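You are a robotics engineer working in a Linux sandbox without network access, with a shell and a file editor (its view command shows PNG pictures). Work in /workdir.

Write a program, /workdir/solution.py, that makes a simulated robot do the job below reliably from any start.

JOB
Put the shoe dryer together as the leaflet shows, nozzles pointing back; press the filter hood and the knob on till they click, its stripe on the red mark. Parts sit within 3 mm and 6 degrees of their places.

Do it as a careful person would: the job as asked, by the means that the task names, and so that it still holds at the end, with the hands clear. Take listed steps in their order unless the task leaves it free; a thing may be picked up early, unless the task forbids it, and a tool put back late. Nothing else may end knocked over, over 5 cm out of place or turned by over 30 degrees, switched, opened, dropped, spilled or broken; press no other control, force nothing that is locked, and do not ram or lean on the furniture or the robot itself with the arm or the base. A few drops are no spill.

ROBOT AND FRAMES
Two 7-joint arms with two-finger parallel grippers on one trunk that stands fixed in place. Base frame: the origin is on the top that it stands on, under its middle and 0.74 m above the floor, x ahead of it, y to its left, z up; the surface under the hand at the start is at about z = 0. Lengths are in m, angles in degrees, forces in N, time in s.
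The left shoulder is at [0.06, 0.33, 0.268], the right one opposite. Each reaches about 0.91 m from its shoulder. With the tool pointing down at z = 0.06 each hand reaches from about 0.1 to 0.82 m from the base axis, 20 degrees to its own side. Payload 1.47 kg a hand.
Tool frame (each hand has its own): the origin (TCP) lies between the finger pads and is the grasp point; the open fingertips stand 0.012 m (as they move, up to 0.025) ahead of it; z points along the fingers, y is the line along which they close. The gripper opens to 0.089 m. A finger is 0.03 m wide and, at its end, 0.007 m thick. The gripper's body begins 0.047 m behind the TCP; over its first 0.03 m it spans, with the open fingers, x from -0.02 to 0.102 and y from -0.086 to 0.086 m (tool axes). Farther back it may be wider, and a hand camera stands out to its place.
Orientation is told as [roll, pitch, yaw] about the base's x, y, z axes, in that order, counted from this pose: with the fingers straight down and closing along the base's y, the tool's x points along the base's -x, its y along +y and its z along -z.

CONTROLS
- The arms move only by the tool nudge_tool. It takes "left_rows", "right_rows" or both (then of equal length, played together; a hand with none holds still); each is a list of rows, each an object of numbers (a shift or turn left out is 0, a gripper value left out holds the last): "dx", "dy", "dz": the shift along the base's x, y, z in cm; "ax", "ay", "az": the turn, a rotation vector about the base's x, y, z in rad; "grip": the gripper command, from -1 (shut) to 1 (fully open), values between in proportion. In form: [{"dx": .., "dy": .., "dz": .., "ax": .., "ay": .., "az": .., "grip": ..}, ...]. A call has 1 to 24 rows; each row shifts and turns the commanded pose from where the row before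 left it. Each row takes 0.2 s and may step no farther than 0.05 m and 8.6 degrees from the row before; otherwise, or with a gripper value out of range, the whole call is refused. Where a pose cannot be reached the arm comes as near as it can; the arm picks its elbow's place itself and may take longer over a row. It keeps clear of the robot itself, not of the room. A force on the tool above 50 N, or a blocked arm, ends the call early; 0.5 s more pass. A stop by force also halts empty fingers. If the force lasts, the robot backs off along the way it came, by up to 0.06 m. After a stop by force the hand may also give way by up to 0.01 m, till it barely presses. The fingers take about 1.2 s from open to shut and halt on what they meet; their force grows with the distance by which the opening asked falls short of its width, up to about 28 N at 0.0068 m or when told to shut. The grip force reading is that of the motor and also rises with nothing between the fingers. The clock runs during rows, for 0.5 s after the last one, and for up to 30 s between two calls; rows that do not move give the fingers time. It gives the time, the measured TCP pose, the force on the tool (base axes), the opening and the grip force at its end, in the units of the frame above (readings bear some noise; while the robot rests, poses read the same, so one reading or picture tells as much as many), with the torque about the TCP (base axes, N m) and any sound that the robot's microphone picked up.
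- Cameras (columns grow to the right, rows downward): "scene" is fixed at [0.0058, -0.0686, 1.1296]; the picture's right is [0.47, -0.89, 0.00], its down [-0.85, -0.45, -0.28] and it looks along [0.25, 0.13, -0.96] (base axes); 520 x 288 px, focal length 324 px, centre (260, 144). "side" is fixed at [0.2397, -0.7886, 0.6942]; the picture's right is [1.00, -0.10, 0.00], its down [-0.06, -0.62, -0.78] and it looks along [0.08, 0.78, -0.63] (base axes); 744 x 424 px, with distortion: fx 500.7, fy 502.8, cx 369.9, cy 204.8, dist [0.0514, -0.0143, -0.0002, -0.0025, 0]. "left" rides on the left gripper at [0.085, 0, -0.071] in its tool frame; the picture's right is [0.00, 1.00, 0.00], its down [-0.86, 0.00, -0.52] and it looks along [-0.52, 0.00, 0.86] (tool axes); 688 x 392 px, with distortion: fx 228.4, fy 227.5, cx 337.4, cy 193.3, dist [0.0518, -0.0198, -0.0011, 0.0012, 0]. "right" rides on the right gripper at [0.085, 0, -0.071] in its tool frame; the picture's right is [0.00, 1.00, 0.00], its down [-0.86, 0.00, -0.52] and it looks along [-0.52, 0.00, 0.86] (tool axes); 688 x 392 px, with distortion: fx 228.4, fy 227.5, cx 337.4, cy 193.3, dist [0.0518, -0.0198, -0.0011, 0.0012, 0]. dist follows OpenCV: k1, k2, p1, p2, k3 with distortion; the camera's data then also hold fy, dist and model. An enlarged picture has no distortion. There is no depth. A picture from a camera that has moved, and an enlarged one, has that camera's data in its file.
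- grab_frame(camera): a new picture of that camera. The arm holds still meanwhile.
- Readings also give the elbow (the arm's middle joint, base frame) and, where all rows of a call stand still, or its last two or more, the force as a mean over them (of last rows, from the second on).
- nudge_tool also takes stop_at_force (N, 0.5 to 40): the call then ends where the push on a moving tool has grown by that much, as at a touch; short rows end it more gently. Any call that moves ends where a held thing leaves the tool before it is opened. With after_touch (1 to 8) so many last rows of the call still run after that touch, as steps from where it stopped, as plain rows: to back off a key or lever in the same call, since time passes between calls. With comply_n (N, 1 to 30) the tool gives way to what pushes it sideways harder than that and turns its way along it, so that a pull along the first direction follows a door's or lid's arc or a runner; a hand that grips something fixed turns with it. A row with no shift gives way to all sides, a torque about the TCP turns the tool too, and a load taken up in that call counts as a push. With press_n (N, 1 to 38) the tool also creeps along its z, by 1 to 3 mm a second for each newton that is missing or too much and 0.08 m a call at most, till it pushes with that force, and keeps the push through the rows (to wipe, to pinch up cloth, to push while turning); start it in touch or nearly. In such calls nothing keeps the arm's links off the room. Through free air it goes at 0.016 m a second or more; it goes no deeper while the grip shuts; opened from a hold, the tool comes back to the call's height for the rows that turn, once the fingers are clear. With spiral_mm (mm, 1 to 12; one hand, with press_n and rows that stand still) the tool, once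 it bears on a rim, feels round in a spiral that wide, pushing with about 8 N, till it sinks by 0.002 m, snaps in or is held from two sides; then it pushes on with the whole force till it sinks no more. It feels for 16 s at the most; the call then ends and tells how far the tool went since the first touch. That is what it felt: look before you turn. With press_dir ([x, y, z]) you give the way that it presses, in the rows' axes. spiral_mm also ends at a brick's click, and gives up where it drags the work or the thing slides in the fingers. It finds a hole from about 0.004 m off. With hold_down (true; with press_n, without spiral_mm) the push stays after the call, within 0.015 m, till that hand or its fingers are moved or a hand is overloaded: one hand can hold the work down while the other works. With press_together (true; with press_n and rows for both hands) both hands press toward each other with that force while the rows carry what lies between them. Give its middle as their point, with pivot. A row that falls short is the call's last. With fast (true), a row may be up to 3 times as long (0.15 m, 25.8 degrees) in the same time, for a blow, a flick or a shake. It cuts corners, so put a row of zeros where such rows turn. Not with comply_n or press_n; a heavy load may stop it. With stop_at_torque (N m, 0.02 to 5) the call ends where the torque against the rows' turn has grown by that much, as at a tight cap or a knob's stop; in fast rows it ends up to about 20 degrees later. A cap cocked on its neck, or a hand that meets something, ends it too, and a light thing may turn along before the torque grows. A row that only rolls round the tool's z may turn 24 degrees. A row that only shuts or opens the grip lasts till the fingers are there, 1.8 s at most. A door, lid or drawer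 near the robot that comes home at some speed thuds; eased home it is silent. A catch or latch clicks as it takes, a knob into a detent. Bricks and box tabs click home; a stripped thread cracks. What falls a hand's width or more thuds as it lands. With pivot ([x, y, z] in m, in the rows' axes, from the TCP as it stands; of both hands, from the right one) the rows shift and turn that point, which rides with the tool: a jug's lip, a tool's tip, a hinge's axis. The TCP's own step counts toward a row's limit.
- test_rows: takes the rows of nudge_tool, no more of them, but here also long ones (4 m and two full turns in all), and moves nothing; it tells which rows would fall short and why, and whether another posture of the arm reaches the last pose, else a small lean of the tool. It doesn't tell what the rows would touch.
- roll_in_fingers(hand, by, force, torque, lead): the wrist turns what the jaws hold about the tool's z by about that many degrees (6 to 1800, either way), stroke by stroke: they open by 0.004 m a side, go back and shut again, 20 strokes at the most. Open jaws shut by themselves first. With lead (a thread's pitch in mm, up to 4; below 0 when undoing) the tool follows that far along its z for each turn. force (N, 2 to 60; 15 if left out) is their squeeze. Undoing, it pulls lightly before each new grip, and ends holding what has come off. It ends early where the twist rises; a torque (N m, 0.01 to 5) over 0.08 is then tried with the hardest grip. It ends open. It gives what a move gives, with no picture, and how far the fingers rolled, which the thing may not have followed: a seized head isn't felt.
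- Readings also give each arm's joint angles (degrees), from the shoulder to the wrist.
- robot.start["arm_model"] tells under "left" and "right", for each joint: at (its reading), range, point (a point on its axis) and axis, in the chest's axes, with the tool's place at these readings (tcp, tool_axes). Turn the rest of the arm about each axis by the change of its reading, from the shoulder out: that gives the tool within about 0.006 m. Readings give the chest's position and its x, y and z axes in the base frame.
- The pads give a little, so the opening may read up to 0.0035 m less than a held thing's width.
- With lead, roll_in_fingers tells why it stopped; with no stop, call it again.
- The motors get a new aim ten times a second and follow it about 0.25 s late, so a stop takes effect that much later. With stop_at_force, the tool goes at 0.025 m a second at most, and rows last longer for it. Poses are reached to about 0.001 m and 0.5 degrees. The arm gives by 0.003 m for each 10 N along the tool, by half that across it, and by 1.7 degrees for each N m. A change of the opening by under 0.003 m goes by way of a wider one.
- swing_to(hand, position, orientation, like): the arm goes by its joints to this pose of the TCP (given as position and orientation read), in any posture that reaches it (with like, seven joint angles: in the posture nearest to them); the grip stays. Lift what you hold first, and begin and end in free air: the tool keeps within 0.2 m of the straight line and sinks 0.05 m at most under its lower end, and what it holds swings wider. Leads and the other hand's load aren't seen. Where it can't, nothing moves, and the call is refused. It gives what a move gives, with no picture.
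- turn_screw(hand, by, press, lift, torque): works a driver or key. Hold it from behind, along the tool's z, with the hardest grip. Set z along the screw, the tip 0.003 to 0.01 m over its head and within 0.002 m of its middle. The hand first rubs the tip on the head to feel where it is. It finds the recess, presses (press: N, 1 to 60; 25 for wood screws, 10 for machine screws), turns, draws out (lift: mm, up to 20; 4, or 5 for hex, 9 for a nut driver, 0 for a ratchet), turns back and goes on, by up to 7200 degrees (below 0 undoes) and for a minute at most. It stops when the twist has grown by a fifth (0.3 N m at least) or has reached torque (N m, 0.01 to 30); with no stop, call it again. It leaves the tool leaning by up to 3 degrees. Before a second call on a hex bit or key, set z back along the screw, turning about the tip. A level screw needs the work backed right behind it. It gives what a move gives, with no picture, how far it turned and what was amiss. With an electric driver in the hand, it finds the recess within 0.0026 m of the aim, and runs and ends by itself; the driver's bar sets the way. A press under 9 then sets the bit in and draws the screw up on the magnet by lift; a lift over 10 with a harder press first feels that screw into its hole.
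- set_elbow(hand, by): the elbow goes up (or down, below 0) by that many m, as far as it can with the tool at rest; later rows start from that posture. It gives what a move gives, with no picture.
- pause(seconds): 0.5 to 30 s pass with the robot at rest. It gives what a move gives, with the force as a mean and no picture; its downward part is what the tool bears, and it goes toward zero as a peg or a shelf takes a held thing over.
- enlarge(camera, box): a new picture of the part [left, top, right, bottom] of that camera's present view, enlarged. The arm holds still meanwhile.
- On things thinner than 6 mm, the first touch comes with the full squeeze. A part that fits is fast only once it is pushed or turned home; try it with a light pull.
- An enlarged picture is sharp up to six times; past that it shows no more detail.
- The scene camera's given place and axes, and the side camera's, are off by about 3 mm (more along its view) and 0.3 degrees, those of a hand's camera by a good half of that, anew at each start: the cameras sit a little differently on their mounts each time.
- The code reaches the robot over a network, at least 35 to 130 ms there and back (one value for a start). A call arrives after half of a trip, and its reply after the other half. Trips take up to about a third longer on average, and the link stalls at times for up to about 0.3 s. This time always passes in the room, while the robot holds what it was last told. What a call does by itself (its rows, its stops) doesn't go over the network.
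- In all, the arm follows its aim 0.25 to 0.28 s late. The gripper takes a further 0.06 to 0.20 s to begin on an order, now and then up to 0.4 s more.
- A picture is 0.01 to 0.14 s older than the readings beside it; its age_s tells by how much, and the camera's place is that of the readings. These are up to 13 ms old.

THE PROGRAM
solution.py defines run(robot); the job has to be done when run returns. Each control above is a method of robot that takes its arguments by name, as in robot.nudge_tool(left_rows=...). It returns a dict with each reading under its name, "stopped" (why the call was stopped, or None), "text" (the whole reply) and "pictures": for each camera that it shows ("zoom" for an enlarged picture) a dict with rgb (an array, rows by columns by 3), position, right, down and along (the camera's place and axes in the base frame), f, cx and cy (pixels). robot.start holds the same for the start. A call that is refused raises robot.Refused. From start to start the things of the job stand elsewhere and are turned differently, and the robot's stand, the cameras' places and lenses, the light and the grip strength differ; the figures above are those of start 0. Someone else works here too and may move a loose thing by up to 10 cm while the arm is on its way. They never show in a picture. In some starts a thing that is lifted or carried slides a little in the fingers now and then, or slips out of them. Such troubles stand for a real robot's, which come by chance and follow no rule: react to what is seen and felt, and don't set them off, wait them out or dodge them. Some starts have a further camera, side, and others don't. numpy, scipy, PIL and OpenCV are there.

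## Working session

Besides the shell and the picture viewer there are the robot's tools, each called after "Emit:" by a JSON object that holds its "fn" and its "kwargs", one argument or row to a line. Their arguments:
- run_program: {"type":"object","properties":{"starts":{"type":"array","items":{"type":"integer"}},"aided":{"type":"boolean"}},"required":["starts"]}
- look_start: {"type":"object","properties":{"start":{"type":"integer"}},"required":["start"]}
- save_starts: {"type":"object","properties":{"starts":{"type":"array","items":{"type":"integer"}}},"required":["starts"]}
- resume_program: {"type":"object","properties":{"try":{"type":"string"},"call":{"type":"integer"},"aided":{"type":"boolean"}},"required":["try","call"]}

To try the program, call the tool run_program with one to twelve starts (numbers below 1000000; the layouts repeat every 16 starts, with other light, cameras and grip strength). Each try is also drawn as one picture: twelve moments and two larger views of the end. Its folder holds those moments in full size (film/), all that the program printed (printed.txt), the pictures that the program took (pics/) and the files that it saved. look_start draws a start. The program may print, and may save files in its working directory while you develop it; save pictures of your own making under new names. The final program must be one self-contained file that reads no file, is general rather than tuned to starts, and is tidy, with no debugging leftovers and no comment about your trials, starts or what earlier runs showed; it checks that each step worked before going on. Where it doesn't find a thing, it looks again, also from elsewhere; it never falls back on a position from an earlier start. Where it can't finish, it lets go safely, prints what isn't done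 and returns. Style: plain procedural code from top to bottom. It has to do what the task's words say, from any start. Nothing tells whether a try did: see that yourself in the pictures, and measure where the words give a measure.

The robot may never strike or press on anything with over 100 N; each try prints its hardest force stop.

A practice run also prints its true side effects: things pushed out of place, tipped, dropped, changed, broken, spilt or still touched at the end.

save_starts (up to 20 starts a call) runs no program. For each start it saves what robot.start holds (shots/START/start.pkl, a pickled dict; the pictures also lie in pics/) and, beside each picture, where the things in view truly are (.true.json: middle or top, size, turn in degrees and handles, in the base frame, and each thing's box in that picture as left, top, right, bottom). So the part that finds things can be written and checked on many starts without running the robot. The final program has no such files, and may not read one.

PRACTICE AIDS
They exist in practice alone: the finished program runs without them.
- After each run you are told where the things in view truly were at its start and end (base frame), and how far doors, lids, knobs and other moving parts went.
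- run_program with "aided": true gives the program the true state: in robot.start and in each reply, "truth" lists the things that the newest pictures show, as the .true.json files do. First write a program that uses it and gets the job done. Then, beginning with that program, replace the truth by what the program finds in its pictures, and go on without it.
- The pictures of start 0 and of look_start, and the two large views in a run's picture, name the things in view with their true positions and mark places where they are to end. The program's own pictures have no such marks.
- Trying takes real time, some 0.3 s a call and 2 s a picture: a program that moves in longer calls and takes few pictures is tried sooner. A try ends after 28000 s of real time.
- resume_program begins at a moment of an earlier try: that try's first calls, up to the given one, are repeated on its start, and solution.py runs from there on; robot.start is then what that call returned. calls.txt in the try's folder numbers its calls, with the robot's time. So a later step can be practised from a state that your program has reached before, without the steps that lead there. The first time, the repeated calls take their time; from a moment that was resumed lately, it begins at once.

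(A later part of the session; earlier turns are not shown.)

Emit:
{"fn": "run_program", "kwargs": {
  "starts": [82,51,88,89,91,94],
  "aided": true
}}

```text
start 82: the program ran to its end; ended at 3985 s after 1901 calls; force stops 0; side effects: none; picture: runs/037_start82/film.png
truly, at the start (base frame, m): shoe dryer base middle [0.35, -0.005, 0.038], turned -90.0 degrees; short air tube middle [0.188, 0.327, 0.045], turned -155.0 degrees; shoe nozzle middle [0.413, 0.348, 0.043], turned -51.0 degrees; long air tube middle [0.52, 0.312, 0.07], turned 88.0 degrees; shoe nozzle middle [0.323, 0.236, 0.043], turned -84.0 degrees; long air tube middle [0.406, -0.302, 0.07], turned -160.0 degrees; shoe nozzle middle [0.166, -0.235, 0.043], turned 141.0 degrees; short air tube middle [0.498, -0.402, 0.045], turned -34.0 degrees; shoe nozzle middle [0.315, -0.398, 0.043], turned 131.0 degrees; air filter middle [0.133, 0.226, 0.01], turned -122.0 degrees; scent cartridge middle [0.469, -0.014, 0.02], turned -96.0 degrees; filter hood middle [0.112, 0.008, 0.013], turned 117.0 degrees; timer knob middle [0.216, -0.067, 0.009], turned 34.0 degrees; leaflet middle [0.615, -0.001, 0.133], turned -85.0 degrees
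truly, at the end (base frame, m): shoe dryer base middle [0.349, -0.006, 0.038], turned -90.0 degrees; short air tube middle [0.389, 0.111, 0.101], turned 90.0 degrees; shoe nozzle middle [0.41, 0.111, 0.174], turned -90.0 degrees; long air tube middle [0.389, 0.033, 0.126], turned 91.0 degrees; shoe nozzle middle [0.392, -0.288, 0.043], turned 55.0 degrees; long air tube middle [0.389, -0.044, 0.126], turned -90.0 degrees; shoe nozzle middle [0.41, -0.122, 0.174], turned -89.0 degrees; short air tube middle [0.39, -0.122, 0.101], turned 91.0 degrees; shoe nozzle middle [0.388, -0.268, 0.02], turned -95.0 degrees; air filter middle [0.307, 0.083, 0.066], turned -90.0 degrees; scent cartridge middle [0.307, -0.018, 0.076], turned -72.0 degrees; filter hood middle [0.307, 0.082, 0.069], turned 90.0 degrees; timer knob middle [0.308, -0.101, 0.065], turned -89.0 degrees; new brush middle [0.41, -0.515, 0.063], turned 0.0 degrees; end cap middle [0.285, -0.66, 0.095], turned 90.0 degrees; shaft spacer middle [0.285, -0.68, 0.095], turned 90.0 degrees
Trouble: the filter slipped from the fingers
Trouble: the knob slipped from the fingers
Trouble: the short tube slipped from the fingers
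Trouble: the way to the short tube is blocked
Trouble: the short tube slipped from the fingers
Trouble: the short tube slipped from the fingers
Trouble: the way to the short tube is blocked
Trouble: the nozzle slipped from the fingers
Trouble: there is no way to the nozzle
Trouble: there is no way to the nozzle
Trouble: there is no way to the nozzle
Trouble: there is no way to the nozzle
stopped by the dev limit

start 51: the program ran to its end; ended at 2803 s after 1431 calls; force stops 0; side effects: none; picture: runs/037_start51/film.png
truly, at the start (base frame, m): shoe dryer base middle [0.375, 0.022, 0.038], turned -98.0 degrees; short air tube middle [0.325, 0.324, 0.045], turned 175.0 degrees; shoe nozzle middle [0.418, 0.43, 0.043], turned 43.0 degrees; long air tube middle [0.444, 0.255, 0.07], turned 1.0 degrees; shoe nozzle middle [0.33, 0.232, 0.043], turned -80.0 degrees; long air tube middle [0.527, -0.208, 0.07], turned -57.0 degrees; shoe nozzle middle [0.352, -0.272, 0.043], turned -155.0 degrees; short air tube middle [0.244, -0.243, 0.045], turned 141.0 degrees; shoe nozzle middle [0.488, -0.304, 0.043], turned 55.0 degrees; air filter middle [0.209, 0.073, 0.01], turned 121.0 degrees; scent cartridge middle [0.383, -0.404, 0.02], turned -138.0 degrees; filter hood middle [0.193, 0.398, 0.013], turned -134.0 degrees; timer knob middle [0.227, -0.371, 0.009], turned 85.0 degrees; leaflet middle [0.628, 0.077, 0.133], turned -93.0 degrees; new brush middle [0.41, -0.515, 0.063], turned 0.0 degrees; wheel cradle middle [0.41, -0.515, 0.013], turned -90.0 degrees
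truly, at the end (base frame, m): shoe dryer base middle [0.375, 0.022, 0.038], turned -98.0 degrees; short air tube middle [0.431, 0.132, 0.101], turned 82.0 degrees; shoe nozzle middle [0.44, 0.052, 0.224], turned -99.0 degrees; long air tube middle [0.409, -0.022, 0.126], turned -98.0 degrees; shoe nozzle middle [0.451, 0.13, 0.174], turned -98.0 degrees; long air tube middle [0.42, 0.055, 0.126], turned -99.0 degrees; shoe nozzle middle [0.429, -0.026, 0.224], turned -98.0 degrees; short air tube middle [0.398, -0.1, 0.101], turned 82.0 degrees; shoe nozzle middle [0.418, -0.103, 0.174], turned -98.0 degrees; air filter middle [0.345, 0.115, 0.066], turned 82.0 degrees; scent cartridge middle [0.331, 0.016, 0.076], turned -144.0 degrees; filter hood middle [0.345, 0.115, 0.069], turned -98.0 degrees; timer knob middle [0.32, -0.067, 0.065], turned -98.0 degrees; new brush middle [0.41, -0.515, 0.063], turned 0.0 degrees; end cap middle [0.285, -0.66, 0.095], turned 90.0 degrees; shaft spacer middle [0.285, -0.68, 0.095], turned 90.0 degrees
Trouble: the filter slipped from the fingers
Trouble: the cartridge is not where it was seen
Trouble: the short tube slipped from the fingers
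Trouble: the nozzle slipped from the fingers
Trouble: the right hand didn't get to where it should
Trouble: the nozzle slipped from the fingers
Trouble: the way to the nozzle is blocked
Trouble: the nozzle didn't follow the fingers

start 88: the program ran to its end; ended at 1509 s after 782 calls; force stops 0; side effects: none; picture: runs/037_start88/film.png
truly, at the start (base frame, m): shoe dryer base middle [0.358, 0.001, 0.038], turned -92.0 degrees; short air tube middle [0.488, 0.066, 0.045], turned 59.0 degrees; shoe nozzle middle [0.437, 0.361, 0.043], turned 82.0 degrees; long air tube middle [0.498, 0.246, 0.07], turned 128.0 degrees; shoe nozzle middle [0.293, 0.318, 0.043], turned 119.0 degrees; long air tube middle [0.083, -0.038, 0.07], turned -176.0 degrees; shoe nozzle middle [0.172, -0.003, 0.043], turned -101.0 degrees; short air tube middle [0.226, -0.24, 0.045], turned 89.0 degrees; shoe nozzle middle [0.32, -0.268, 0.043], turned 22.0 degrees; air filter middle [0.167, 0.184, 0.01], turned -3.0 degrees; scent cartridge middle [0.224, -0.065, 0.02], turned 8.0 degrees; filter hood middle [0.209, 0.427, 0.013], turned -131.0 degrees; timer knob middle [0.499, -0.15, 0.009], turned -25.0 degrees; leaflet middle [0.642, 0.009, 0.133], turned -91.0 degrees
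truly, at the end (base frame, m): shoe dryer base middle [0.358, 0.001, 0.038], turned -92.0 degrees; short air tube middle [0.401, 0.117, 0.101], turned 88.0 degrees; shoe nozzle middle [0.419, 0.039, 0.224], turned -92.0 degrees; long air tube middle [0.396, -0.039, 0.126], turned 89.0 degrees; shoe nozzle middle [0.415, -0.118, 0.174], turned -92.0 degrees; long air tube middle [0.398, 0.039, 0.126], turned -92.0 degrees; shoe nozzle middle [0.422, 0.117, 0.174], turned -91.0 degrees; short air tube middle [0.395, -0.117, 0.101], turned -92.0 degrees; shoe nozzle middle [0.417, -0.039, 0.224], turned -90.0 degrees; air filter middle [0.318, 0.09, 0.066], turned -92.0 degrees; scent cartridge middle [0.316, -0.01, 0.076], turned 86.0 degrees; filter hood middle [0.318, 0.09, 0.069], turned -92.0 degrees; timer knob middle [0.313, -0.093, 0.065], turned -92.0 degrees; new brush middle [0.41, -0.515, 0.063], turned 0.0 degrees; end cap middle [0.285, -0.66, 0.095], turned 90.0 degrees; shaft spacer middle [0.285, -0.68, 0.095], turned 90.0 degrees
Trouble: the long tube slipped from the fingers

start 89: the program ran to its end; ended at 1934 s after 1010 calls; force stops 0; side effects: none; picture: runs/037_start89/film.png
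truly, at the start (base frame, m): shoe dryer base middle [0.35, 0.045, 0.038], turned -90.0 degrees; short air tube middle [0.48, 0.292, 0.045], turned -12.0 degrees; shoe nozzle middle [0.379, 0.394, 0.043], turned 123.0 degrees; long air tube middle [0.487, 0.182, 0.07], turned 9.0 degrees; shoe nozzle middle [0.165, 0.205, 0.043], turned 99.0 degrees; long air tube middle [0.322, -0.163, 0.07], turned -133.0 degrees; shoe nozzle middle [0.177, 0.117, 0.043], turned -89.0 degrees; short air tube middle [0.341, -0.39, 0.045], turned 103.0 degrees; shoe nozzle middle [0.513, -0.295, 0.043], turned -179.0 degrees; air filter middle [0.342, 0.278, 0.01], turned -68.0 degrees; scent cartridge middle [0.391, -0.225, 0.02], turned 94.0 degrees; filter hood middle [0.263, 0.257, 0.013], turned -92.0 degrees; timer knob middle [0.194, -0.209, 0.009], turned 155.0 degrees; leaflet middle [0.639, 0.072, 0.133], turned -89.0 degrees
truly, at the end (base frame, m): shoe dryer base middle [0.35, 0.045, 0.038], turned -90.0 degrees; short air tube middle [0.389, 0.162, 0.101], turned -90.0 degrees; shoe nozzle middle [0.41, 0.005, 0.224], turned -90.0 degrees; long air tube middle [0.39, 0.084, 0.126], turned 90.0 degrees; shoe nozzle middle [0.41, 0.162, 0.174], turned -90.0 degrees; long air tube middle [0.39, 0.006, 0.126], turned 90.0 degrees; shoe nozzle middle [0.411, -0.072, 0.174], turned -90.0 degrees; short air tube middle [0.39, -0.072, 0.101], turned -90.0 degrees; shoe nozzle middle [0.411, 0.084, 0.224], turned -90.0 degrees; air filter middle [0.307, 0.133, 0.066], turned 90.0 degrees; scent cartridge middle [0.307, 0.033, 0.076], turned -41.0 degrees; filter hood middle [0.308, 0.133, 0.069], turned -90.0 degrees; timer knob middle [0.308, -0.05, 0.065], turned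 -90.0 degrees; end cap middle [0.285, -0.61, 0.095], turned 90.0 degrees; shaft spacer middle [0.285, -0.63, 0.095], turned 90.0 degrees; new brush middle [0.41, -0.465, 0.063], turned 0.0 degrees
Trouble: the filter hood is not where it was seen
Trouble: the nozzle slipped from the fingers
Trouble: the nozzle slipped from the fingers
Trouble: the way to the nozzle is blocked

start 91: the program ran to its end; ended at 2608 s after 1415 calls; force stops 0; side effects: none; picture: runs/037_start91/film.png
truly, at the start (base frame, m): shoe dryer base middle [0.226, 0.06, 0.038], turned 134.0 degrees; short air tube middle [0.446, 0.177, 0.045], turned 103.0 degrees; shoe nozzle middle [0.134, 0.497, 0.043], turned 23.0 degrees; long air tube middle [0.45, 0.085, 0.07], turned -170.0 degrees; shoe nozzle middle [0.318, 0.338, 0.043], turned 9.0 degrees; long air tube middle [0.282, -0.188, 0.07], turned 155.0 degrees; shoe nozzle middle [0.446, -0.008, 0.043], turned -177.0 degrees; short air tube middle [0.566, -0.155, 0.045], turned 14.0 degrees; shoe nozzle middle [0.386, -0.239, 0.043], turned 23.0 degrees; air filter middle [0.209, 0.353, 0.01], turned -60.0 degrees; scent cartridge middle [0.203, -0.187, 0.02], turned -121.0 degrees; filter hood middle [0.528, 0.453, 0.013], turned -6.0 degrees; timer knob middle [0.307, -0.313, 0.009], turned 138.0 degrees; leaflet middle [0.629, 0.11, 0.133], turned -88.0 degrees; new brush middle [0.41, -0.415, 0.063], turned 0.0 degrees; wheel cradle middle [0.41, -0.415, 0.013], turned -90.0 degrees
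truly, at the end (base frame, m): shoe dryer base middle [0.226, 0.06, 0.038], turned 134.0 degrees; short air tube middle [0.278, -0.052, 0.101], turned 134.0 degrees; shoe nozzle middle [0.263, -0.067, 0.174], turned 134.0 degrees; long air tube middle [0.224, 0.005, 0.126], turned 133.0 degrees; shoe nozzle middle [0.101, 0.102, 0.174], turned 133.0 degrees; long air tube middle [0.17, 0.061, 0.126], turned 134.0 degrees; shoe nozzle middle [0.155, 0.046, 0.224], turned 134.0 degrees; short air tube middle [0.116, 0.117, 0.101], turned 133.0 degrees; shoe nozzle middle [0.208, -0.009, 0.224], turned 132.0 degrees; air filter middle [0.317, 0.026, 0.066], turned 134.0 degrees; scent cartridge middle [0.248, 0.098, 0.076], turned -155.0 degrees; filter hood middle [0.317, 0.026, 0.069], turned -46.0 degrees; timer knob middle [0.191, 0.158, 0.065], turned 134.0 degrees; end cap middle [0.285, -0.56, 0.095], turned 90.0 degrees; shaft spacer middle [0.285, -0.58, 0.095], turned 90.0 degrees; worn brush middle [0.285, -0.606, 0.095], turned -90.0 degrees
Trouble: the filter hood slipped from the fingers
Trouble: the cartridge slipped from the fingers
Trouble: the nozzle is not where it was seen
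Trouble: the nozzle slipped from the fingers
Trouble: the way to the nozzle is blocked

start 94: the program ran to its end; ended at 1028 s after 586 calls; force stops 0; side effects: none; picture: runs/037_start94/film.png
truly, at the start (base frame, m): shoe dryer base middle [0.35, -0.105, 0.038], turned -90.0 degrees; short air tube middle [0.491, 0.089, 0.045], turned 128.0 degrees; shoe nozzle middle [0.342, 0.33, 0.043], turned 3.0 degrees; long air tube middle [0.472, 0.268, 0.07], turned -158.0 degrees; shoe nozzle middle [0.4, 0.176, 0.043], turned 102.0 degrees; long air tube middle [0.218, -0.164, 0.07], turned 32.0 degrees; shoe nozzle middle [0.416, -0.351, 0.043], turned -48.0 degrees; short air tube middle [0.254, -0.436, 0.045], turned 158.0 degrees; shoe nozzle middle [0.577, -0.491, 0.043], turned -157.0 degrees; air filter middle [0.18, 0.023, 0.01], turned 166.0 degrees; scent cartridge middle [0.504, -0.436, 0.02], turned 49.0 degrees; filter hood middle [0.108, 0.185, 0.013], turned 153.0 degrees; timer knob middle [0.143, -0.241, 0.009], turned -14.0 degrees; new brush middle [0.41, -0.615, 0.063], turned 0.0 degrees; leaflet middle [0.642, -0.078, 0.133], turned -91.0 degrees; wheel cradle middle [0.41, -0.615, 0.013], turned -90.0 degrees
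truly, at the end (base frame, m): shoe dryer base middle [0.35, -0.105, 0.038], turned -90.0 degrees; short air tube middle [0.39, 0.012, 0.101], turned 90.0 degrees; shoe nozzle middle [0.41, -0.066, 0.224], turned -90.0 degrees; long air tube middle [0.39, -0.066, 0.126], turned 90.0 degrees; shoe nozzle middle [0.411, 0.012, 0.174], turned -90.0 degrees; long air tube middle [0.39, -0.144, 0.126], turned -91.0 degrees; shoe nozzle middle [0.41, -0.222, 0.174], turned -90.0 degrees; short air tube middle [0.39, -0.222, 0.101], turned 90.0 degrees; shoe nozzle middle [0.41, -0.144, 0.224], turned -91.0 degrees; air filter middle [0.308, -0.017, 0.066], turned 90.0 degrees; scent cartridge middle [0.308, -0.117, 0.076], turned -16.0 degrees; filter hood middle [0.308, -0.017, 0.069], turned 90.0 degrees; timer knob middle [0.308, -0.2, 0.065], turned -90.0 degrees; wall brush middle [0.336, 0.585, 0.096], turned -90.0 degrees; new brush middle [0.41, -0.615, 0.063], turned 0.0 degrees; strip holder middle [0.235, 0.585, 0.02], turned -90.0 degrees
Trouble: the nozzle is not where it was seen
```

```bash
cd /workdir; ls; wc -l src/* final_037.py; cat final.sh; python dev/ev.py 037 | cut -c1-200 | head -150
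```

```text
b.sh
build.sh
dev
final.sh
final_021.py
final_030.py
final_031.py
final_033.py
final_037.py
pics
runs
shots
solution.py
src
src_014
src_017
src_020
src_025
src_029
src_033
src_037
start0
   279 src/a_models.py
   139 src/b_arm.py
   175 src/c_eyes.py
   177 src/d_search.py
    93 src/dev_tools.py
   296 src/e_plan.py
   645 src/f_job.py
    55 src/x_drop.py
    20 src/x_reach.py
    16 src/x_survey.py
  1657 final_037.py
  3552 total
#!/bin/bash
# final build: the six source files without their #dev lines
cd /workdir/src; cat a_models.py b_arm.py c_eyes.py d_search.py e_plan.py f_job.py | grep -v '#dev$' > ../solution.py; cd ..
python - <<'P'
import re
s=open('/workdir/solution.py').read()
s=s.replace('except S.robot.Refused as refusal:','except S.robot.Refused:')
s=re.sub(r'\n{4,}','\n\n\n',s).rstrip('\n')+'\n'
open('/workdir/solution.py','w').write(s)
P
python -m pyflakes solution.py; python -c "import solution"; wc solution.py; awk 'length>130' solution.py | wc -l; grep -n -i "dev\b\|DEV\.\|log(" solution.py | grep -v np.log
### 037_start51 [1431 2803s]  
   filter left      [104 201s] nudge_tool heard: thud
   filter left      [106 205s] TROUBLE the filter slipped from the fingers
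   filter left      [119 226s] travel left h 398 stops 1 hit 800 [ 68. -17. 16. 105. -11. 111. 141.]
   filter left      [122 230s] travel left h 398 stops 1 hit 100 [-20. -40. -5. 119. -3. 101. -24.]
   filter left      [134 250s] travel right h 399 stops 1 hit 800 [ 68. -17. 16. 105. -11. 111. 141.]
   filter left      [137 254s] travel right h 399 stops 1 hit 100 [-20. -40. -5. 119. -3. 101. -24.]
   cartridge right  [248 454s] look -0.1 [2.2 1.2] 0.0 118 roomy False E(-31 46 0|-6)
   cartridge right  [248 454s] TROUBLE the cartridge is not where it was seen
   cartridge right  [261 475s] travel left h 398 stops 1 hit 800 [ 68. -17. 16. 105. -11. 111. 141.]
   cartridge right  [264 479s] travel left h 398 stops 1 hit 100 [-20. -40. -5. 119. -3. 101. -24.]
   cartridge right  [276 500s] travel right h 399 stops 1 hit 800 [ 68. -17. 16. 105. -11. 111. 141.]
   cartridge right  [279 504s] travel right h 399 stops 1 hit 100 [-20. -40. -5. 119. -3. 101. -24.]
   long tube left   [432 771s] held 0.31 0.6 0.68 SLID [-0.4 -0.5 25.3 -0. -0. -1. ] 34.2 E(1 0 -1|1 tilt1)
   short tube left  [491 862s] nudge_tool heard: thud
   short tube left  [493 866s] TROUBLE the short tube slipped from the fingers
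   short tube left  [506 886s] travel left h 398 stops 1 hit 800 [ 68. -17. 16. 105. -11. 111. 141.]
   short tube left  [509 890s] travel left h 398 stops 1 hit 100 [-20. -40. -5. 119. -3. 101. -24.]
   short tube left  [521 910s] travel right h 399 stops 1 hit 800 [ 68. -17. 16. 105. -11. 111. 141.]
   short tube left  [524 914s] travel right h 399 stops 1 hit 100 [-20. -40. -5. 119. -3. 101. -24.]
   short tube left  [561 986s] ==== short tube left cost 13.81 lean 0 width 34 final False [332.5 281.2] [314. 356. 0. 0. 0. -90.]
   nozzle right     [660 1169s] nudge_tool heard: thud, thud | stopped in row 9 (right hand): the held thing left the tool; the commanded pose is now the measured one
   nozzle right     [664 1184s] TROUBLE the nozzle slipped from the fingers
   nozzle right     [677 1204s] travel left h 398 stops 1 hit 800 [ 68. -17. 16. 105. -11. 111. 141.]
   nozzle right     [680 1208s] travel left h 398 stops 1 hit 100 [-20. -40. -5. 119. -3. 101. -24.]
   nozzle right     [692 1228s] travel right h 399 stops 1 hit 800 [ 68. -17. 16. 105. -11. 111. 141.]
   nozzle right     [695 1233s] travel right h 399 stops 1 hit 100 [-20. -40. -5. 119. -3. 101. -24.]
   nozzle right     [737 1320s] ==== nozzle right cost 76.0 lean (180, 150, 8, 0, 19) width 53.0 final False [ 280.5 -144.2] [307.9 269. 21.4 -30. 90. 0. ]
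   nozzle right     [740 1356s] TROUBLE the right hand didn't get to where it should
   nozzle right     [750 1371s] travel left h 398 stops 1 hit 800 [ 68. -17. 16. 105. -11. 111. 141.]
   nozzle right     [753 1376s] travel left h 398 stops 1 hit 100 [-20. -40. -5. 119. -3. 101. -24.]
   nozzle right     [765 1395s] travel right h 399 stops 1 hit 800 [ 68. -17. 16. 105. -11. 111. 141.]
   nozzle right     [768 1400s] travel right h 399 stops 1 hit 100 [-20. -40. -5. 119. -3. 101. -24.]
   nozzle left      [811 1518s] ==== nozzle left cost 79.41 lean (180, 150, 15, 0, 12) width 53.0 final False [ 280.6 -144.2] [307.9 269. 21.4 -30. 90. 0. ]
   nozzle left      [828 1560s] held 0.65 0.57 0.45 50.0 E(-1 0 0|-155 tilt91)
   nozzle left      [858 1608s] found [307. 270.2 19.1 83.7 86.4 113.6] E(-1 0 1|9 tilt89)
   nozzle left      [860 1608s] ==== nozzle left cost 15.57 lean (180, 45, 15, -4, 11) width 53.0 final False [307. 270.2] [344.4 326. 0. 0. 0. 150. ]
   nozzle left      [866 1631s] look -0.01 [-0.7 -0. ] 0.82 467 roomy True E(-1 0 1|9 tilt89)
   nozzle left      [872 1640s] closed 51.4 27.5 [ 0.2 2.4 1.5 2. -0.1 -0. ] 0.78 E(-2 0 1|10 tilt89)
   nozzle left      [922 1735s] swing_to heard: thud, thud | stopped (left hand): the held thing left the tool; the commanded pose is now the measured one
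   nozzle left      [927 1749s] TROUBLE the nozzle slipped from the fingers
   nozzle left      [940 1770s] travel left h 398 stops 1 hit 800 [ 68. -17. 16. 105. -11. 111. 141.]
   nozzle left      [943 1774s] travel left h 399 stops 1 hit 100 [-20. -40. -5. 119. -3. 101. -24.]
   nozzle left      [955 1793s] travel right h 399 stops 1 hit 700 [ 68. -17. 16. 105. -11. 111. 141.]
   nozzle left      [958 1798s] travel right h 399 stops 1 hit 100 [-20. -40. -5. 119. -3. 101. -24.]
   nozzle left      [998 1883s] ==== nozzle left cost 98.98 lean (180, -45, 4, 0, 46) width 53.0 final False [371.3 642.9] [415.9 454.8 21.4 180. -90. 0. ]
   nozzle left      [1006 1927s] blocked [ 2.2 -28. 32.3] [ 0.2 0.1 -0. ]
   nozzle left      [1007 1928s] TROUBLE the way to the nozzle is blocked
   nozzle left      [1022 1952s] travel left h 398 stops 1 hit 800 [ 68. -17. 16. 105. -11. 111. 141.]
   nozzle left      [1025 1956s] travel left h 398 stops 1 hit 100 [-20. -40. -5. 119. -3. 101. -24.]
   nozzle left      [1037 1975s] travel right h 399 stops 1 hit 800 [ 68. -17. 16. 105. -11. 111. 141.]
   nozzle left      [1040 1980s] travel right h 399 stops 1 hit 100 [-20. -40. -5. 119. -3. 101. -24.]
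   nozzle left      [1077 2064s] found [371.9 642.3 18.8 77.7 -86.5 14.1] E(0 1 1|-3 tilt89)
   nozzle left      [1109 2156s] TROUBLE the nozzle didn't follow the fingers
   nozzle left      [1122 2184s] travel left h 398 stops 1 hit 800 [ 68. -17. 16. 105. -11. 111. 141.]
   nozzle left      [1125 2188s] travel left h 398 stops 1 hit 100 [-20. -40. -5. 119. -3. 101. -24.]
   nozzle left      [1137 2208s] travel right h 424 stops 1 hit 700 [ 71. -15. 14. 100. -12. 115. 141.]
   nozzle left      [1141 2215s] travel right h 398 stops 1 hit 100 [-20. -40. -5. 119. -3. 101. -24.]
   nozzle left      [1179 2301s] found [370.2 646.5 18.7 89. -85.7 -6.9] E(0 1 0|-4 tilt90)
   nozzle left      [1181 2301s] ==== nozzle left cost 115.46 lean (0, 60, 8, 0, 16) width 53.0 final False [370.2 646.5] [415.9 454.8 21.4 180. -90. 0. ]
   nozzle left      [1187 2337s] look 0.01 [-0. 0.6] 0.77 474 roomy False E(0 1 0|-4 tilt90)
   nozzle left      [1193 2346s] closed 51.7 26.9 [-0.1 0.8 0.2 0.4 0. 0. ] 0.77 E(-1 2 -1|-3 tilt90)
   nozzle left      [1201 2370s] held 0.77 0.68 0.59 51.7 E(-2 0 0|-24 tilt90)
   nozzle left      [1233 2420s] ==== nozzle left cost 20.52 lean 0 width 40 final False [345.8 324.5] [ 290. 264. 0. 0. 0. -135.]
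   nozzle left      [1258 2476s] ==== nozzle left cost 40.86 lean (0, 60, 8, 0, 16) width 53.0 final False [418. 454.8] [418.4 342. 0. 0. 0. 30. ]
   nozzle left      [1271 2506s] travel left h 436 stops 2 hit 200 [ -28. 34. 21. 49. 24. 152. -138.]
   nozzle left      [1286 2550s] travel left h 310 stops 2 hit 600 [-59. 1. 56. 101. -1. 90. -3.]
   nozzle left      [1327 2634s] held 0.47 0.51 0.52 SLID [-1.9 0. 1.3 0. -2.2 -0. ] 40.5 E(1 -1 -2|0 tilt3)
   nozzle right     [1427 2795s] check [-0. 0. 0.8 -0.3 -0.2 0.2] 0.74 cartridge 226 E(0 0 0|-14)
### 037_start82 [1900 3980s]  
   filter left      [104 205s] swing_to heard: thud | stopped (left hand): the held thing left the tool; the commanded pose is now the measured one
   filter left      [109 218s] TROUBLE the filter slipped from the fingers
   filter left      [122 239s] travel left h 393 stops 1 hit 900 [ 66. -17. 18. 106. -10. 110. 141.]
   filter left      [125 243s] travel left h 393 stops 1 hit 100 [-20. -40. -5. 119. -3. 101. -24.]
   filter left      [137 263s] travel right h 400 stops 1 hit 800 [ 68. -17. 17. 105. -11. 111. 141.]
   filter left      [140 268s] travel right h 400 stops 1 hit 100 [-20. -40. -5. 119. -3. 101. -24.]
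   filter left      [181 344s] ==== filter left cost 66.55 lean (270, -90, 8, 0, 19) width 70 final False [249.3 135.6] [ 301.1 -264.8 19.9 90. 0. -150. ]
   nozzle right     [230 454s] ==== nozzle right cost 25.22 lean 0 width 40 final False [ 329.9 -384. ] [ 238. -504. 0. 0. 0. -90.]
   long tube right  [255 523s] ==== long tube right cost 22.87 lean 0 width 34 final False [ 406. -302.2] [ 578. -328. 0. 0. 0. 0.]
   filter right     [280 584s] ==== filter right cost 14.81 lean (90, 60, 8, 8, 21) width 70 final False [ 301.6 -266.2] [ 380. -290. 0. 0. 0. 150.]
   filter right     [356 739s] pushed off [-0.4 0. -0. ] F [-0.2, -0.8, 0.9] [0.01, -0.02, 0.01] 39.8
   filter hood righ [380 783s] held 0.74 0.85 0.79 SLID [ 0.7 0. 0.6 0. -2.6 -0. ] 82.8 E(0 -1 1|0 tilt3)
   knob right       [445 891s] nudge_tool heard: thud
   knob right       [447 895s] TROUBLE the knob slipped from the fingers
   knob right       [460 915s] travel left h 393 stops 1 hit 900 [ 66. -17. 18. 106. -10. 110. 141.]
   knob right       [463 920s] travel left h 393 stops 1 hit 100 [-20. -40. -5. 119. -3. 101. -24.]
   knob right       [475 940s] travel right h 400 stops 1 hit 700 [ 68. -17. 17. 105. -11. 111. 141.]
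   knob right       [478 944s] travel right h 400 stops 1 hit 100 [-20. -40. -5. 119. -3. 101. -24.]
   knob right       [517 1037s] found [ 239.3 -85.7 18.8 -179.5 -0.7 19.9] E(0 -1 1|3 tilt180)
   knob right       [519 1037s] ==== knob right cost 57.48 lean (225, 150, 11, 0, 9) width 32 final False [239.3 -85.7] [ 375.6 -297.7 15.9 -90. 45. -30. ]
   knob right       [520 1058s] travel right h 211 stops 1 hit 300 [ 66. -30. 13. 151. -25. 67. -66.]
   knob right       [525 1069s] look -0.01 [ 0.3 -0. ] 0.77 122 roomy True E(1 -1 1|3 tilt180)
   knob right       [539 1105s] held 0.48 0.71 0.64 SLID [ 1.3 0. 2.9 -0. 0.8 -0. ] 31.9 E(0 1 -2|-1 tilt87)
   knob right       [563 1146s] travel right h 180 stops 1 hit 1 [ 21. -32. 7. 155. -10. 57. -87.]
   knob right       [571 1156s] ==== knob right cost 18.95 lean (-136, 60, 8, 8, 10) width 32.0 final False [ 376. -298.2] [ 380. -290. 0. 0. 0. 16.1]
   knob right       [640 1308s] held 0.03 0.52 0.47 SLID [-0.1 -0. -2.5 -0. 0.1 -0. ] 31.9 E(1 0 0|0)
   knob right       [647 1318s] clicked False off [ 0.2 0.1 -0.4] F [0.0, 0.7, 0.5] [-0.02, 0.02, -0.02] 31.9
   knob right       [648 1318s] held -0.07 0.5 0.45 SLID [-0.1 -0. -3.9 -0. 0.1 0. ] 31.9 E(0 0 0|-1)
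   knob right       [658 1339s] top press 20 True off [-0.3 -0.4 0.3] F [-1.6, -0.3, 1.4] [-0.02, 0.01, -0.03] 0.0
   short tube left  [732 1453s] look 3.07 [0.4 2.6] 0.67 342 roomy True E(-1 0 -1|3)
   short tube left  [737 1461s] closed 48.3 27.2 [-1.7 -0.2 0. 0. 0. -0.1] 0.35 E(-2 -1 -1|3)
   short tube left  [740 1466s] nudge_tool heard: thud
   short tube left  [742 1470s] TROUBLE the short tube slipped from the fingers
   short tube left  [755 1491s] travel left h 393 stops 1 hit 900 [ 66. -17. 18. 106. -10. 110. 141.]
   short tube left  [758 1495s] travel left h 393 stops 1 hit 100 [-20. -40. -5. 119. -3. 101. -24.]
   short tube left  [770 1515s] travel right h 400 stops 1 hit 700 [ 68. -17. 17. 105. -11. 111. 141.]
   short tube left  [773 1520s] travel right h 399 stops 1 hit 100 [-20. -40. -5. 119. -3. 101. -24.]
   short tube left  [813 1601s] found [298.2 333.3 17. 158.1 -89.9 147.5] E(0 -1 0|56 tilt90)
   short tube left  [815 1601s] ==== short tube left cost 44.69 lean (0, 60, 4, 0, 20) width 48 final False [298.2 333.3] [300. 412. 0. 0. 0. -60.]
   short tube left  [821 1641s] look -0.13 [-0.4 -0.2] 0.83 346 roomy True E(0 -1 0|55 tilt90)
   short tube left  [825 1646s] blocked [-6.6 9. 19.4] [-0.1 -0. 0.2]
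   short tube left  [826 1648s] TROUBLE the way to the short tube is blocked
   short tube left  [839 1669s] travel left h 393 stops 1 hit 900 [ 66. -17. 18. 106. -10. 110. 141.]
   short tube left  [842 1673s] travel left h 393 stops 1 hit 100 [-20. -40. -5. 119. -3. 101. -24.]
   short tube left  [854 1693s] travel right h 400 stops 1 hit 800 [ 68. -17. 17. 105. -11. 111. 141.]
   short tube left  [857 1698s] travel right h 400 stops 1 hit 100 [-20. -40. -5. 119. -3. 101. -24.]
   short tube left  [896 1773s] found [ 298.3 333.4 16.9 91.8 -88.6 -146.2] E(0 -1 0|-58 tilt90)
   short tube left  [898 1773s] ==== short tube left cost 50.25 lean (180, -45, 4, 4, 24) width 48 final False [298.3 333.4] [300. 414. 0. 0. 0. 0.]
   short tube left  [904 1822s] look -0.19 [ 0.1 -0. ] 0.84 294 roomy True E(1 0 0|-58 tilt90)
   short tube left  [910 1831s] closed 48.0 27.1 [-0. 0.7 0.5 0.4 0. -0. ] 0.62 E(0 0 0|-3 tilt90)
   short tube left  [912 1836s] nudge_tool heard: thud | stopped in row 8 (left hand): the held thing left the tool; the commanded pose is now the measured one
   short tube left  [916 1853s] TROUBLE the short tube slipped from the fingers
   short tube left  [929 1874s] travel left h 393 stops 1 hit 900 [ 66. -17. 18. 106. -10. 110. 141.]
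   short tube left  [932 1878s] travel left h 393 stops 1 hit 100 [-20. -40. -5. 119. -3. 101. -24.]
   short tube left  [944 1897s] travel right h 400 stops 1 hit 700 [ 68. -17. 17. 105. -11. 111. 141.]
   short tube left  [947 1902s] travel right h 400 stops 1 hit 100 [-20. -40. -5. 119. -3. 101. -24.]
   short tube left  [988 1979s] found [344.3 289.9 16.7 31. -89.7 -81.2] E(0 0 0|46 tilt90)
   short tube left  [990 1979s] ==== short tube left cost 14.26 lean (180, -45, 4, 0, 22) width 48 final False [344.3 289.9] [302. 422. 0. 0. 0. 0.]
   short tube left  [996 2011s] look 0.01 [0.1 0.3] 0.48 344 roomy True E(0 0 0|46 tilt90)
   short tube left  [1002 2020s] closed 48.0 27.3 [ 0. 0.8 -0.5 -0.5 -0. -0. ] 0.78 E(0 1 0|52 tilt90)
   short tube left  [1010 2033s] held 0.48 0.49 0.39 SLID [-0.5 -0. -0.5 0. -0.3 0. ] 48.0 E(0 1 0|0)
   short tube left  [1030 2064s] travel left h 244 stops 1 hit 1 [-22. -45. -2. 151. -6. 74. 99.]
   short tube left  [1054 2113s] TROUBLE the short tube slipped from the fingers
   short tube left  [1067 2134s] travel left h 393 stops 1 hit 900 [ 66. -17. 18. 106. -10. 110. 141.]
   short tube left  [1070 2138s] travel left h 393 stops 1 hit 100 [-20. -40. -5. 119. -3. 101. -24.]
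   short tube left  [1082 2158s] travel right h 400 stops 1 hit 700 [ 68. -17. 17. 105. -11. 111. 141.]
   short tube left  [1085 2162s] travel right h 399 stops 1 hit 100 [-20. -40. -5. 119. -3. 101. -24.]
   short tube left  [1125 2253s] found [324.5 181.3 19.1 72. 87.3 63.8] E(-1 0 1|-3 tilt89)
   short tube left  [1178 2382s] found [381.2 186.5 18.8 78.5 87. 78.6] E(-1 0 0|4 tilt89)
   short tube left  [1180 2382s] ==== short tube left cost 18.82 lean (90, 60, 4, -4, 26) width 34 final False [336. 217.7] [300. 412. 0. 0. 0. 180.]
   short tube left  [1190 2413s] blocked [-6.5 23.5 47.2] [0. 0.1 0.2]
   short tube left  [1191 2414s] TROUBLE the way to the short tube is blocked
   short tube left  [1204 2436s] travel left h 393 stops 1 hit 900 [ 66. -17. 18. 106. -10. 110. 141.]
   short tube left  [1207 2440s] travel left h 393 stops 1 hit 100 [-20. -40. -5. 119. -3. 101. -24.]
   short tube left  [1219 2460s] travel right h 400 stops 1 hit 800 [ 68. -17. 17. 105. -11. 111. 141.]
   short tube left  [1222 2464s] travel right h 400 stops 1 hit 100 [-20. -40. -5. 119. -3. 101. -24.]
   short tube left  [1261 2550s] found [381.2 186.3 18.9 77.8 87.1 77.9] E(-1 0 0|3 tilt89)
   short tube left  [1316 2683s] ==== short tube left cost 19.13 lean (270, -60, 8, 0, 22) width 34 final False [335.9 218. ] [300. 412. 0. 0. 0. 180.]
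   nozzle right     [1394 2882s] ==== nozzle right cost 19.75 lean (180, 60, 4, 4, 29) width 53.0 final False [227.5 268.4] [ 398. -300.4 0. 0. 0. 60. ]
   nozzle right     [1406 2906s] travel right h 356 stops 2 hit 794 [-135. 81. 127. 153. -12. 51. -51.]Traceback (most recent call last):
  File "/workdir/dev/ev.py", line 19, in <module>
    if odd: print('  ',cur[:16].ljust(16),re.sub(r' +',' ',l)[:int(sys.argv[2]) if len(sys.argv)>2 else 150])
            ~~~~~^^^^^^^^^^^^^^^^^^^^^^^^^^^^^^^^^^^^^^^^^^^^^^^^^^^^^^^^^^^^^^^^^^^^^^^^^^^^^^^^^^^^^^^^^^^^
BrokenPipeError: [Errno 32] Broken pipe
```

```bash
cd /workdir; python dev/ev.py 037 | cut -c1-200 | sed -n '150,400p' | grep -v "travel" | head -110
```

```text
   nozzle right     [1413 2932s] held 0.05 0.33 0.61 SLID [ 0. -0.4 -4.6 0.1 -3.3 -0.8] 51.4 E(0 -1 -1|0 tilt3)
   short tube left  [1462 3028s] held 0.33 0.65 0.59 SLID [-0.2 0. 4.9 0. -0.2 0. ] 47.9 E(0 0 0|0)
   nozzle right     [1551 3181s] swing_to heard: thud | stopped (right hand): the held thing left the tool; the commanded pose is now the measured one
   nozzle right     [1556 3199s] TROUBLE the nozzle slipped from the fingers
   nozzle left      [1658 3396s] TROUBLE there is no way to the nozzle
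   nozzle left      [1728 3565s] TROUBLE there is no way to the nozzle
   nozzle left      [1799 3737s] TROUBLE there is no way to the nozzle
   nozzle left      [1869 3902s] TROUBLE there is no way to the nozzle
### 037_start88 [779 1509s]   
   filter left      [102 204s] swing refused sag 0 dev 14 [ 36. -43. 2. 162. 13. 78. -150.] [ 60. -5. -9. 133. -14. 69. 147.]
   filter left      [103 206s] swing refused sag 0 dev 16 [ 36. -46. 1. 144. 12. 99. -146.] [ 42. -12. 9. 119. -11. 88. 141.]
   filter left      [104 208s] swing refused sag 0 dev 12 [ 37. -40. -1. 121. 12. 116. -142.] [ 46. -9. 6. 97. -12. 107. 138.]
   long tube left   [282 512s] nudge_tool heard: thud
   long tube left   [284 516s] TROUBLE the long tube slipped from the fingers
   long tube left   [353 652s] found [501.8 181.4 15.8 -66.8 -88.8 166.3] E(0 0 -1|-50 tilt90)
   long tube left   [409 802s] found [ 472.7 232.5 17.3 -113.6 -89.6 -146.7] E(0 0 0|-67 tilt90)
   long tube left   [411 802s] ==== long tube left cost 68.06 lean (0, 120, 11, 0, 14) width 48 final False [472.7 232.5] [432.7 310.1 17. 60. -90. 0. ]
   long tube left   [417 850s] look -0.09 [0.1 0.4] 0.6 347 roomy False E(0 0 0|-67 tilt90)
   long tube left   [423 859s] closed 48.0 25.0 [-0. -0.1 0.2 0.2 -0. -0. ] 0.66 E(0 0 0|48 tilt90)
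   long tube left   [429 870s] held 0.62 0.53 0.46 48.0 E(1 1 0|-41 tilt90)
   long tube left   [457 919s] found [431.7 309.9 16.6 62.1 -89.6 -2. ] E(0 0 0|-62 tilt90)
   long tube left   [459 919s] ==== long tube left cost 10.72 lean (180, -60, 4, 0, 20) width 48 final False [431.7 309.9] [398. 250. 0. 0. 0. 30.]
   long tube left   [465 944s] look 0.02 [-0.1 -0.3] 0.78 313 roomy True E(0 -1 0|-62 tilt90)
   long tube left   [471 954s] closed 47.7 24.7 [ 0. -0.6 0.6 -0.1 -0. -0. ] 0.58 E(-1 0 0|19 tilt90)
   short tube right [509 1029s] ==== short tube right cost 46.14 lean -10 width 34 final False [471.8 35.9] [ 472. -330. 0. 0. 0. 90.]
   nozzle left      [651 1282s] base [-0. 0.2 0.2] 0.08 1408 E(0 0 2|1)
   nozzle left      [660 1300s] base [ 0.2 -0.4 0.4] 0.15 1278 E(0 0 2|1)
### 037_start89 [1010 1934s]  
   filter left      [113 213s] pushed off [-0.3 -0.1 -0.1] F [0.5, -0.1, 10.1] [0.15, 0.01, 0.02] 39.9
   filter hood left [126 238s] look -83.66 [7.2 3.7] 0.05 658 roomy True E(-41 -69 -1|-83)
   filter hood left [126 238s] TROUBLE the filter hood is not where it was seen
   nozzle right     [488 888s] nudge_tool heard: thud
   nozzle right     [490 892s] TROUBLE the nozzle slipped from the fingers
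   nozzle right     [557 1025s] ==== nozzle right cost 71.95 lean (180, 135, 15, -8, 11) width 53.0 final False [ 632.1 -298.4] [ 426.9 -243.1 21.4 -150. 90. 0. ]
   nozzle right     [563 1056s] look 0.14 [-0.4 0.4] 0.77 352 roomy False E(0 1 0|3 tilt89)
   nozzle right     [569 1065s] closed 50.1 27.4 [ 0. 0.4 0.1 0.2 -0. -0. ] 0.55 E(-1 1 0|6 tilt89)
   nozzle right     [577 1088s] held 0.66 0.58 0.58 50.1 E(1 0 0|-30 tilt90)
   nozzle right     [607 1149s] found [ 427.1 -243.4 18.5 61.4 87.4 -149.3] E(0 -1 0|-13 tilt89)
   nozzle right     [609 1149s] ==== nozzle right cost 10.66 lean (180, 60, 8, 0, 16) width 53.0 final False [ 427.2 -243.4] [ 390.4 -262. 0. 0. 0. 150. ]
   nozzle right     [617 1173s] look 0.17 [0.7 0.3] 0.8 472 roomy True E(1 -1 0|-13 tilt89)
   nozzle right     [623 1182s] closed 51.6 27.3 [ 0. 0.6 0.3 -0.3 0. 0. ] 0.81 E(0 0 0|-14 tilt89)
   nozzle left      [676 1283s] TROUBLE the nozzle slipped from the fingers
   nozzle left      [749 1423s] ==== nozzle left cost 74.43 lean (90, 120, 0, 0, 30) width 37.0 final False [302.3 513. ] [335.8 330. 49.6 136. 0. 90. ]
   nozzle left      [758 1454s] blocked [-17.5 2. 66.1] [-0.1 -0.1 -0.4]
   nozzle left      [759 1455s] TROUBLE the way to the nozzle is blocked
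   nozzle left      [831 1591s] ==== nozzle left cost 99.92 lean (270, -120, 0, 0, 17) width 40.0 final False [302.2 513.1] [341.7 350.1 49.6 136. 0. 60. ]
   nozzle left      [880 1692s] ==== nozzle left cost 29.64 lean (90, 90, 8, 0, 18) width 37.0 final False [342.7 349.7] [382.7 329.6 12.3 30. 0. -60. ]
   nozzle left      [1006 1926s] check [ 0.3 0. 0.7 -0.3 -0.5 0.9] 0.74 cartridge 259 E(0 0 0|11)
### 037_start91 [1411 2608s]  
   nozzle left      [87 175s] ==== nozzle left cost 14.14 lean 0 width 40 final False [320.3 318.1] [426. 276. 0. 0. 0. 180.]
   filter hood left [159 312s] TROUBLE the filter hood slipped from the fingers
   filter hood left [232 448s] ==== filter hood left cost 39.06 lean (0, 150, 8, 0, 22) width 53 final False [355.3 362.7] [334. 379.6 41.5 -90. -90. 0. ]
   filter hood left [252 496s] held 0.38 0.3 0.31 53.4 E(0 1 -2|-46 tilt90)
   filter hood left [276 538s] found [333.6 377.9 41.9 139.8 -89.9 129. ] E(0 0 0|-81 tilt90)
   filter hood left [278 538s] ==== filter hood left cost 11.17 lean (0, 60, 8, 4, 36) width 53 final False [333.6 377.9] [334. 392. 0. 0. 0. 0.]
   filter hood left [284 555s] look 0.06 [-0. 0.3] 0.88 672 roomy True E(0 1 0|-81 tilt90)
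   filter hood left [290 565s] closed 53.0 19.8 [ 0. 0.2 0.3 0.1 0. -0. ] 0.82 E(0 1 0|68 tilt90)
   cartridge right  [374 718s] nudge_tool heard: thud
   cartridge right  [376 722s] TROUBLE the cartridge slipped from the fingers
   long tube right  [447 835s] ==== long tube right cost 24.22 lean 0 width 34 final False [ 281.6 -187.6] [ 556. -290. 0. 0. 0. -45.]
   cartridge right  [471 888s] ==== cartridge right cost 14.24 lean (272, -30, 4, 8, 19) width 25.0 final False [ 138.9 -299.7] [ 262. -192. 0. 0. 0. 57.7]
   cartridge right  [475 897s] swing refused sag 27 dev 31 [ -39. 4. 53. 115. -2. 111. -111.] [ -62. 46. 108. 134. -14. 122. -144.]
   cartridge right  [490 931s] swing refused sag 0 dev 83 [ -53. 25. 86. 150. -19. 92. -162.] [ 63. -47. 4. 127. -27. 102. -90.]
   cartridge right  [491 932s] swing refused sag 0 dev 67 [ -53. 25. 86. 150. -19. 92. -162.] [ 14. -24. 42. 116. -16. 142. -135.]
   cartridge right  [492 933s] swing refused sag 0 dev 67 [ -53. 25. 86. 150. -19. 92. -162.] [ 14. -24. 42. 116. -16. 142. -135.]
   long tube right  [647 1197s] pushed off [ 0.7 2.1 20.2] F [1.0, -0.9, 0.4] [0.03, -0.01, 0.01] 34.0
   short tube left  [688 1261s] held 0.71 0.71 0.69 SLID [-0.1 -0. 0.7 0. -0.5 -0. ] 47.6 E(0 0 -1|0)
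   nozzle left      [769 1391s] look 100.27 [-16.7 -19. ] 0.03 421 roomy False E(-56 53 -1|92)
   nozzle left      [769 1391s] TROUBLE the nozzle is not where it was seen
   nozzle left      [868 1574s] ==== nozzle left cost 5.41 lean (90, -45, 0, 0, 24) width 40.0 final False [426.6 265. ] [396. 290.4 0. 0. 0. 120. ]
   nozzle left      [914 1661s] ==== nozzle left cost 45.58 lean 10 width 40 final False [500.3 -34.1] [ 326. 426. 0. 0. 0. -135.]
   nozzle left      [953 1750s] nudge_tool heard: thud
   nozzle left      [955 1754s] TROUBLE the nozzle slipped from the fingers
   nozzle left      [1025 1888s] found [421.6 339.8 18.4 78.2 -86.7 67. ] E(-1 0 0|-3 tilt89)
   nozzle left      [1046 1923s] found [346.7 373.1 18.4 72.6 87. -29.8] E(0 1 0|-3 tilt89)
   nozzle left      [1048 1923s] ==== nozzle left cost 45.69 lean (0, 60, 8, 0, 16) width 53.0 final False [421.6 339.8] [447.2 456. 0. 0. 0. -90. ]
   nozzle left      [1054 1946s] look -0.04 [-0.3 0.3] 0.85 472 roomy False E(-1 0 0|-3 tilt89)
   nozzle left      [1057 1951s] blocked [ 7.4 -4.9 13.8] [ 0. -0.4 -0.1]
   nozzle left      [1058 1952s] TROUBLE the way to the nozzle is blocked
   nozzle left      [1128 2085s] found [421.7 340. 18.6 81.1 -86.6 64. ] E(-1 0 0|-6 tilt89)
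   nozzle left      [1151 2121s] ==== nozzle left cost 55.33 lean (0, 90, 0, 0, 17) width 53.0 final False [421.7 340. ] [ 421.1 454.9 21.4 -150. -90. 0. ]
   nozzle left      [1157 2149s] look 0.03 [0.1 0.1] 0.56 466 roomy False E(-1 0 0|-6 tilt89)
   nozzle left      [1163 2158s] closed 51.6 19.9 [ 0. -0.2 -0. -0.2 -0. -0. ] 0.72 E(-1 0 0|-10 tilt89)
   nozzle left      [1169 2167s] held 0.8 0.71 0.6 51.6 E(0 0 0|38 tilt90)
   nozzle left      [1197 2213s] found [422.3 455.2 18.5 72.3 -86.8 138.2] E(0 0 0|3 tilt89)
   nozzle left      [1199 2213s] ==== nozzle left cost 10.86 lean (180, 60, 8, 0, 16) width 53.0 final False [346.7 373.3] [ 369.6 298. 0. 0. 0. -150. ]
   nozzle left      [1245 2305s] ==== nozzle left cost 41.79 lean (0, 60, 8, 0, 16) width 53.0 final False [422.3 455.2] [452.4 418. 0. 0. 0. 30. ]
   nozzle left      [1251 2329s] look -0.06 [-0.3 -0.2] 0.78 472 roomy True E(0 0 0|3 tilt89)
   nozzle left      [1257 2338s] closed 51.4 19.2 [-0. 0.6 0.6 1.1 0.1 0. ] 0.76 E(0 -1 0|3 tilt89)
   nozzle left      [1407 2600s] check [ 0.1 0.2 0. -0.3 0.1 -1.5] 0.73 cartridge 216 E(0 0 0|-11)
### 037_start94 [586 1028s]   
   filter left      [112 211s] pushed off [ 0.5 -0.1 0.4] F [-0.7, 0.3, 0.3] [0.04, 0.03, 0.01] 39.9
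   filter hood left [136 247s] held 0.74 0.72 0.7 52.9 E(1 3 0|0)
   filter hood left [144 261s] clicked False off [ 0.3 -0.3 4.7] F [0.8, 0.8, 1.1] [-0.03, 0.02, -0.02] 52.9
   filter hood left [145 261s] held 0.15 0.14 0.79 SLID [ 2.5 0.4 -0.2 0. -6.9 0.2] 52.9 E(0 0 1|0 tilt7)
   cartridge right  [179 318s] held 0.14 0.35 0.32 SLID [ 0. 0. 4.2 0. -0.2 0. ] 25.3 E(-1 1 0|-14)
   long tube right  [192 331s] ==== long tube right cost 14.98 lean 0 width 34 final False [ 218.5 -164.1] [ 196. -580. 0. 0. 0. 0.]
   nozzle left      [386 664s] held 0.37 0.4 0.42 SLID [-2.4 -0. -2.5 0. 2.7 -0.1] 39.5 E(1 -1 -1|0 tilt3)
   nozzle right     [417 722s] held 0.62 0.64 0.57 SLID [-0.7 -0. 1.7 -0. -0.8 0. ] 39.8 E(1 0 -1|0 tilt1)
   nozzle right     [435 749s] look -25.37 [8.1 2.4] 0.04 473 roomy True E(-68 -4 -1|-41)
   nozzle right     [435 749s] TROUBLE the nozzle is not where it was seen
   nozzle right     [531 942s] base [-0.3 0.2 0. ] 0.27 473 E(0 0 2|0)
   nozzle left      [551 976s] held 0.63 0.64 0.61 SLID [-0.9 0. -0.2 -0. -0.2 0. ] 40.1 E(0 0 -1|0 tilt3)
   nozzle left      [582 1021s] check [-0.5 -0.2 1.2 -0.1 -0.1 1.1] 0.72 cartridge 257 E(0 0 0|-14)
```

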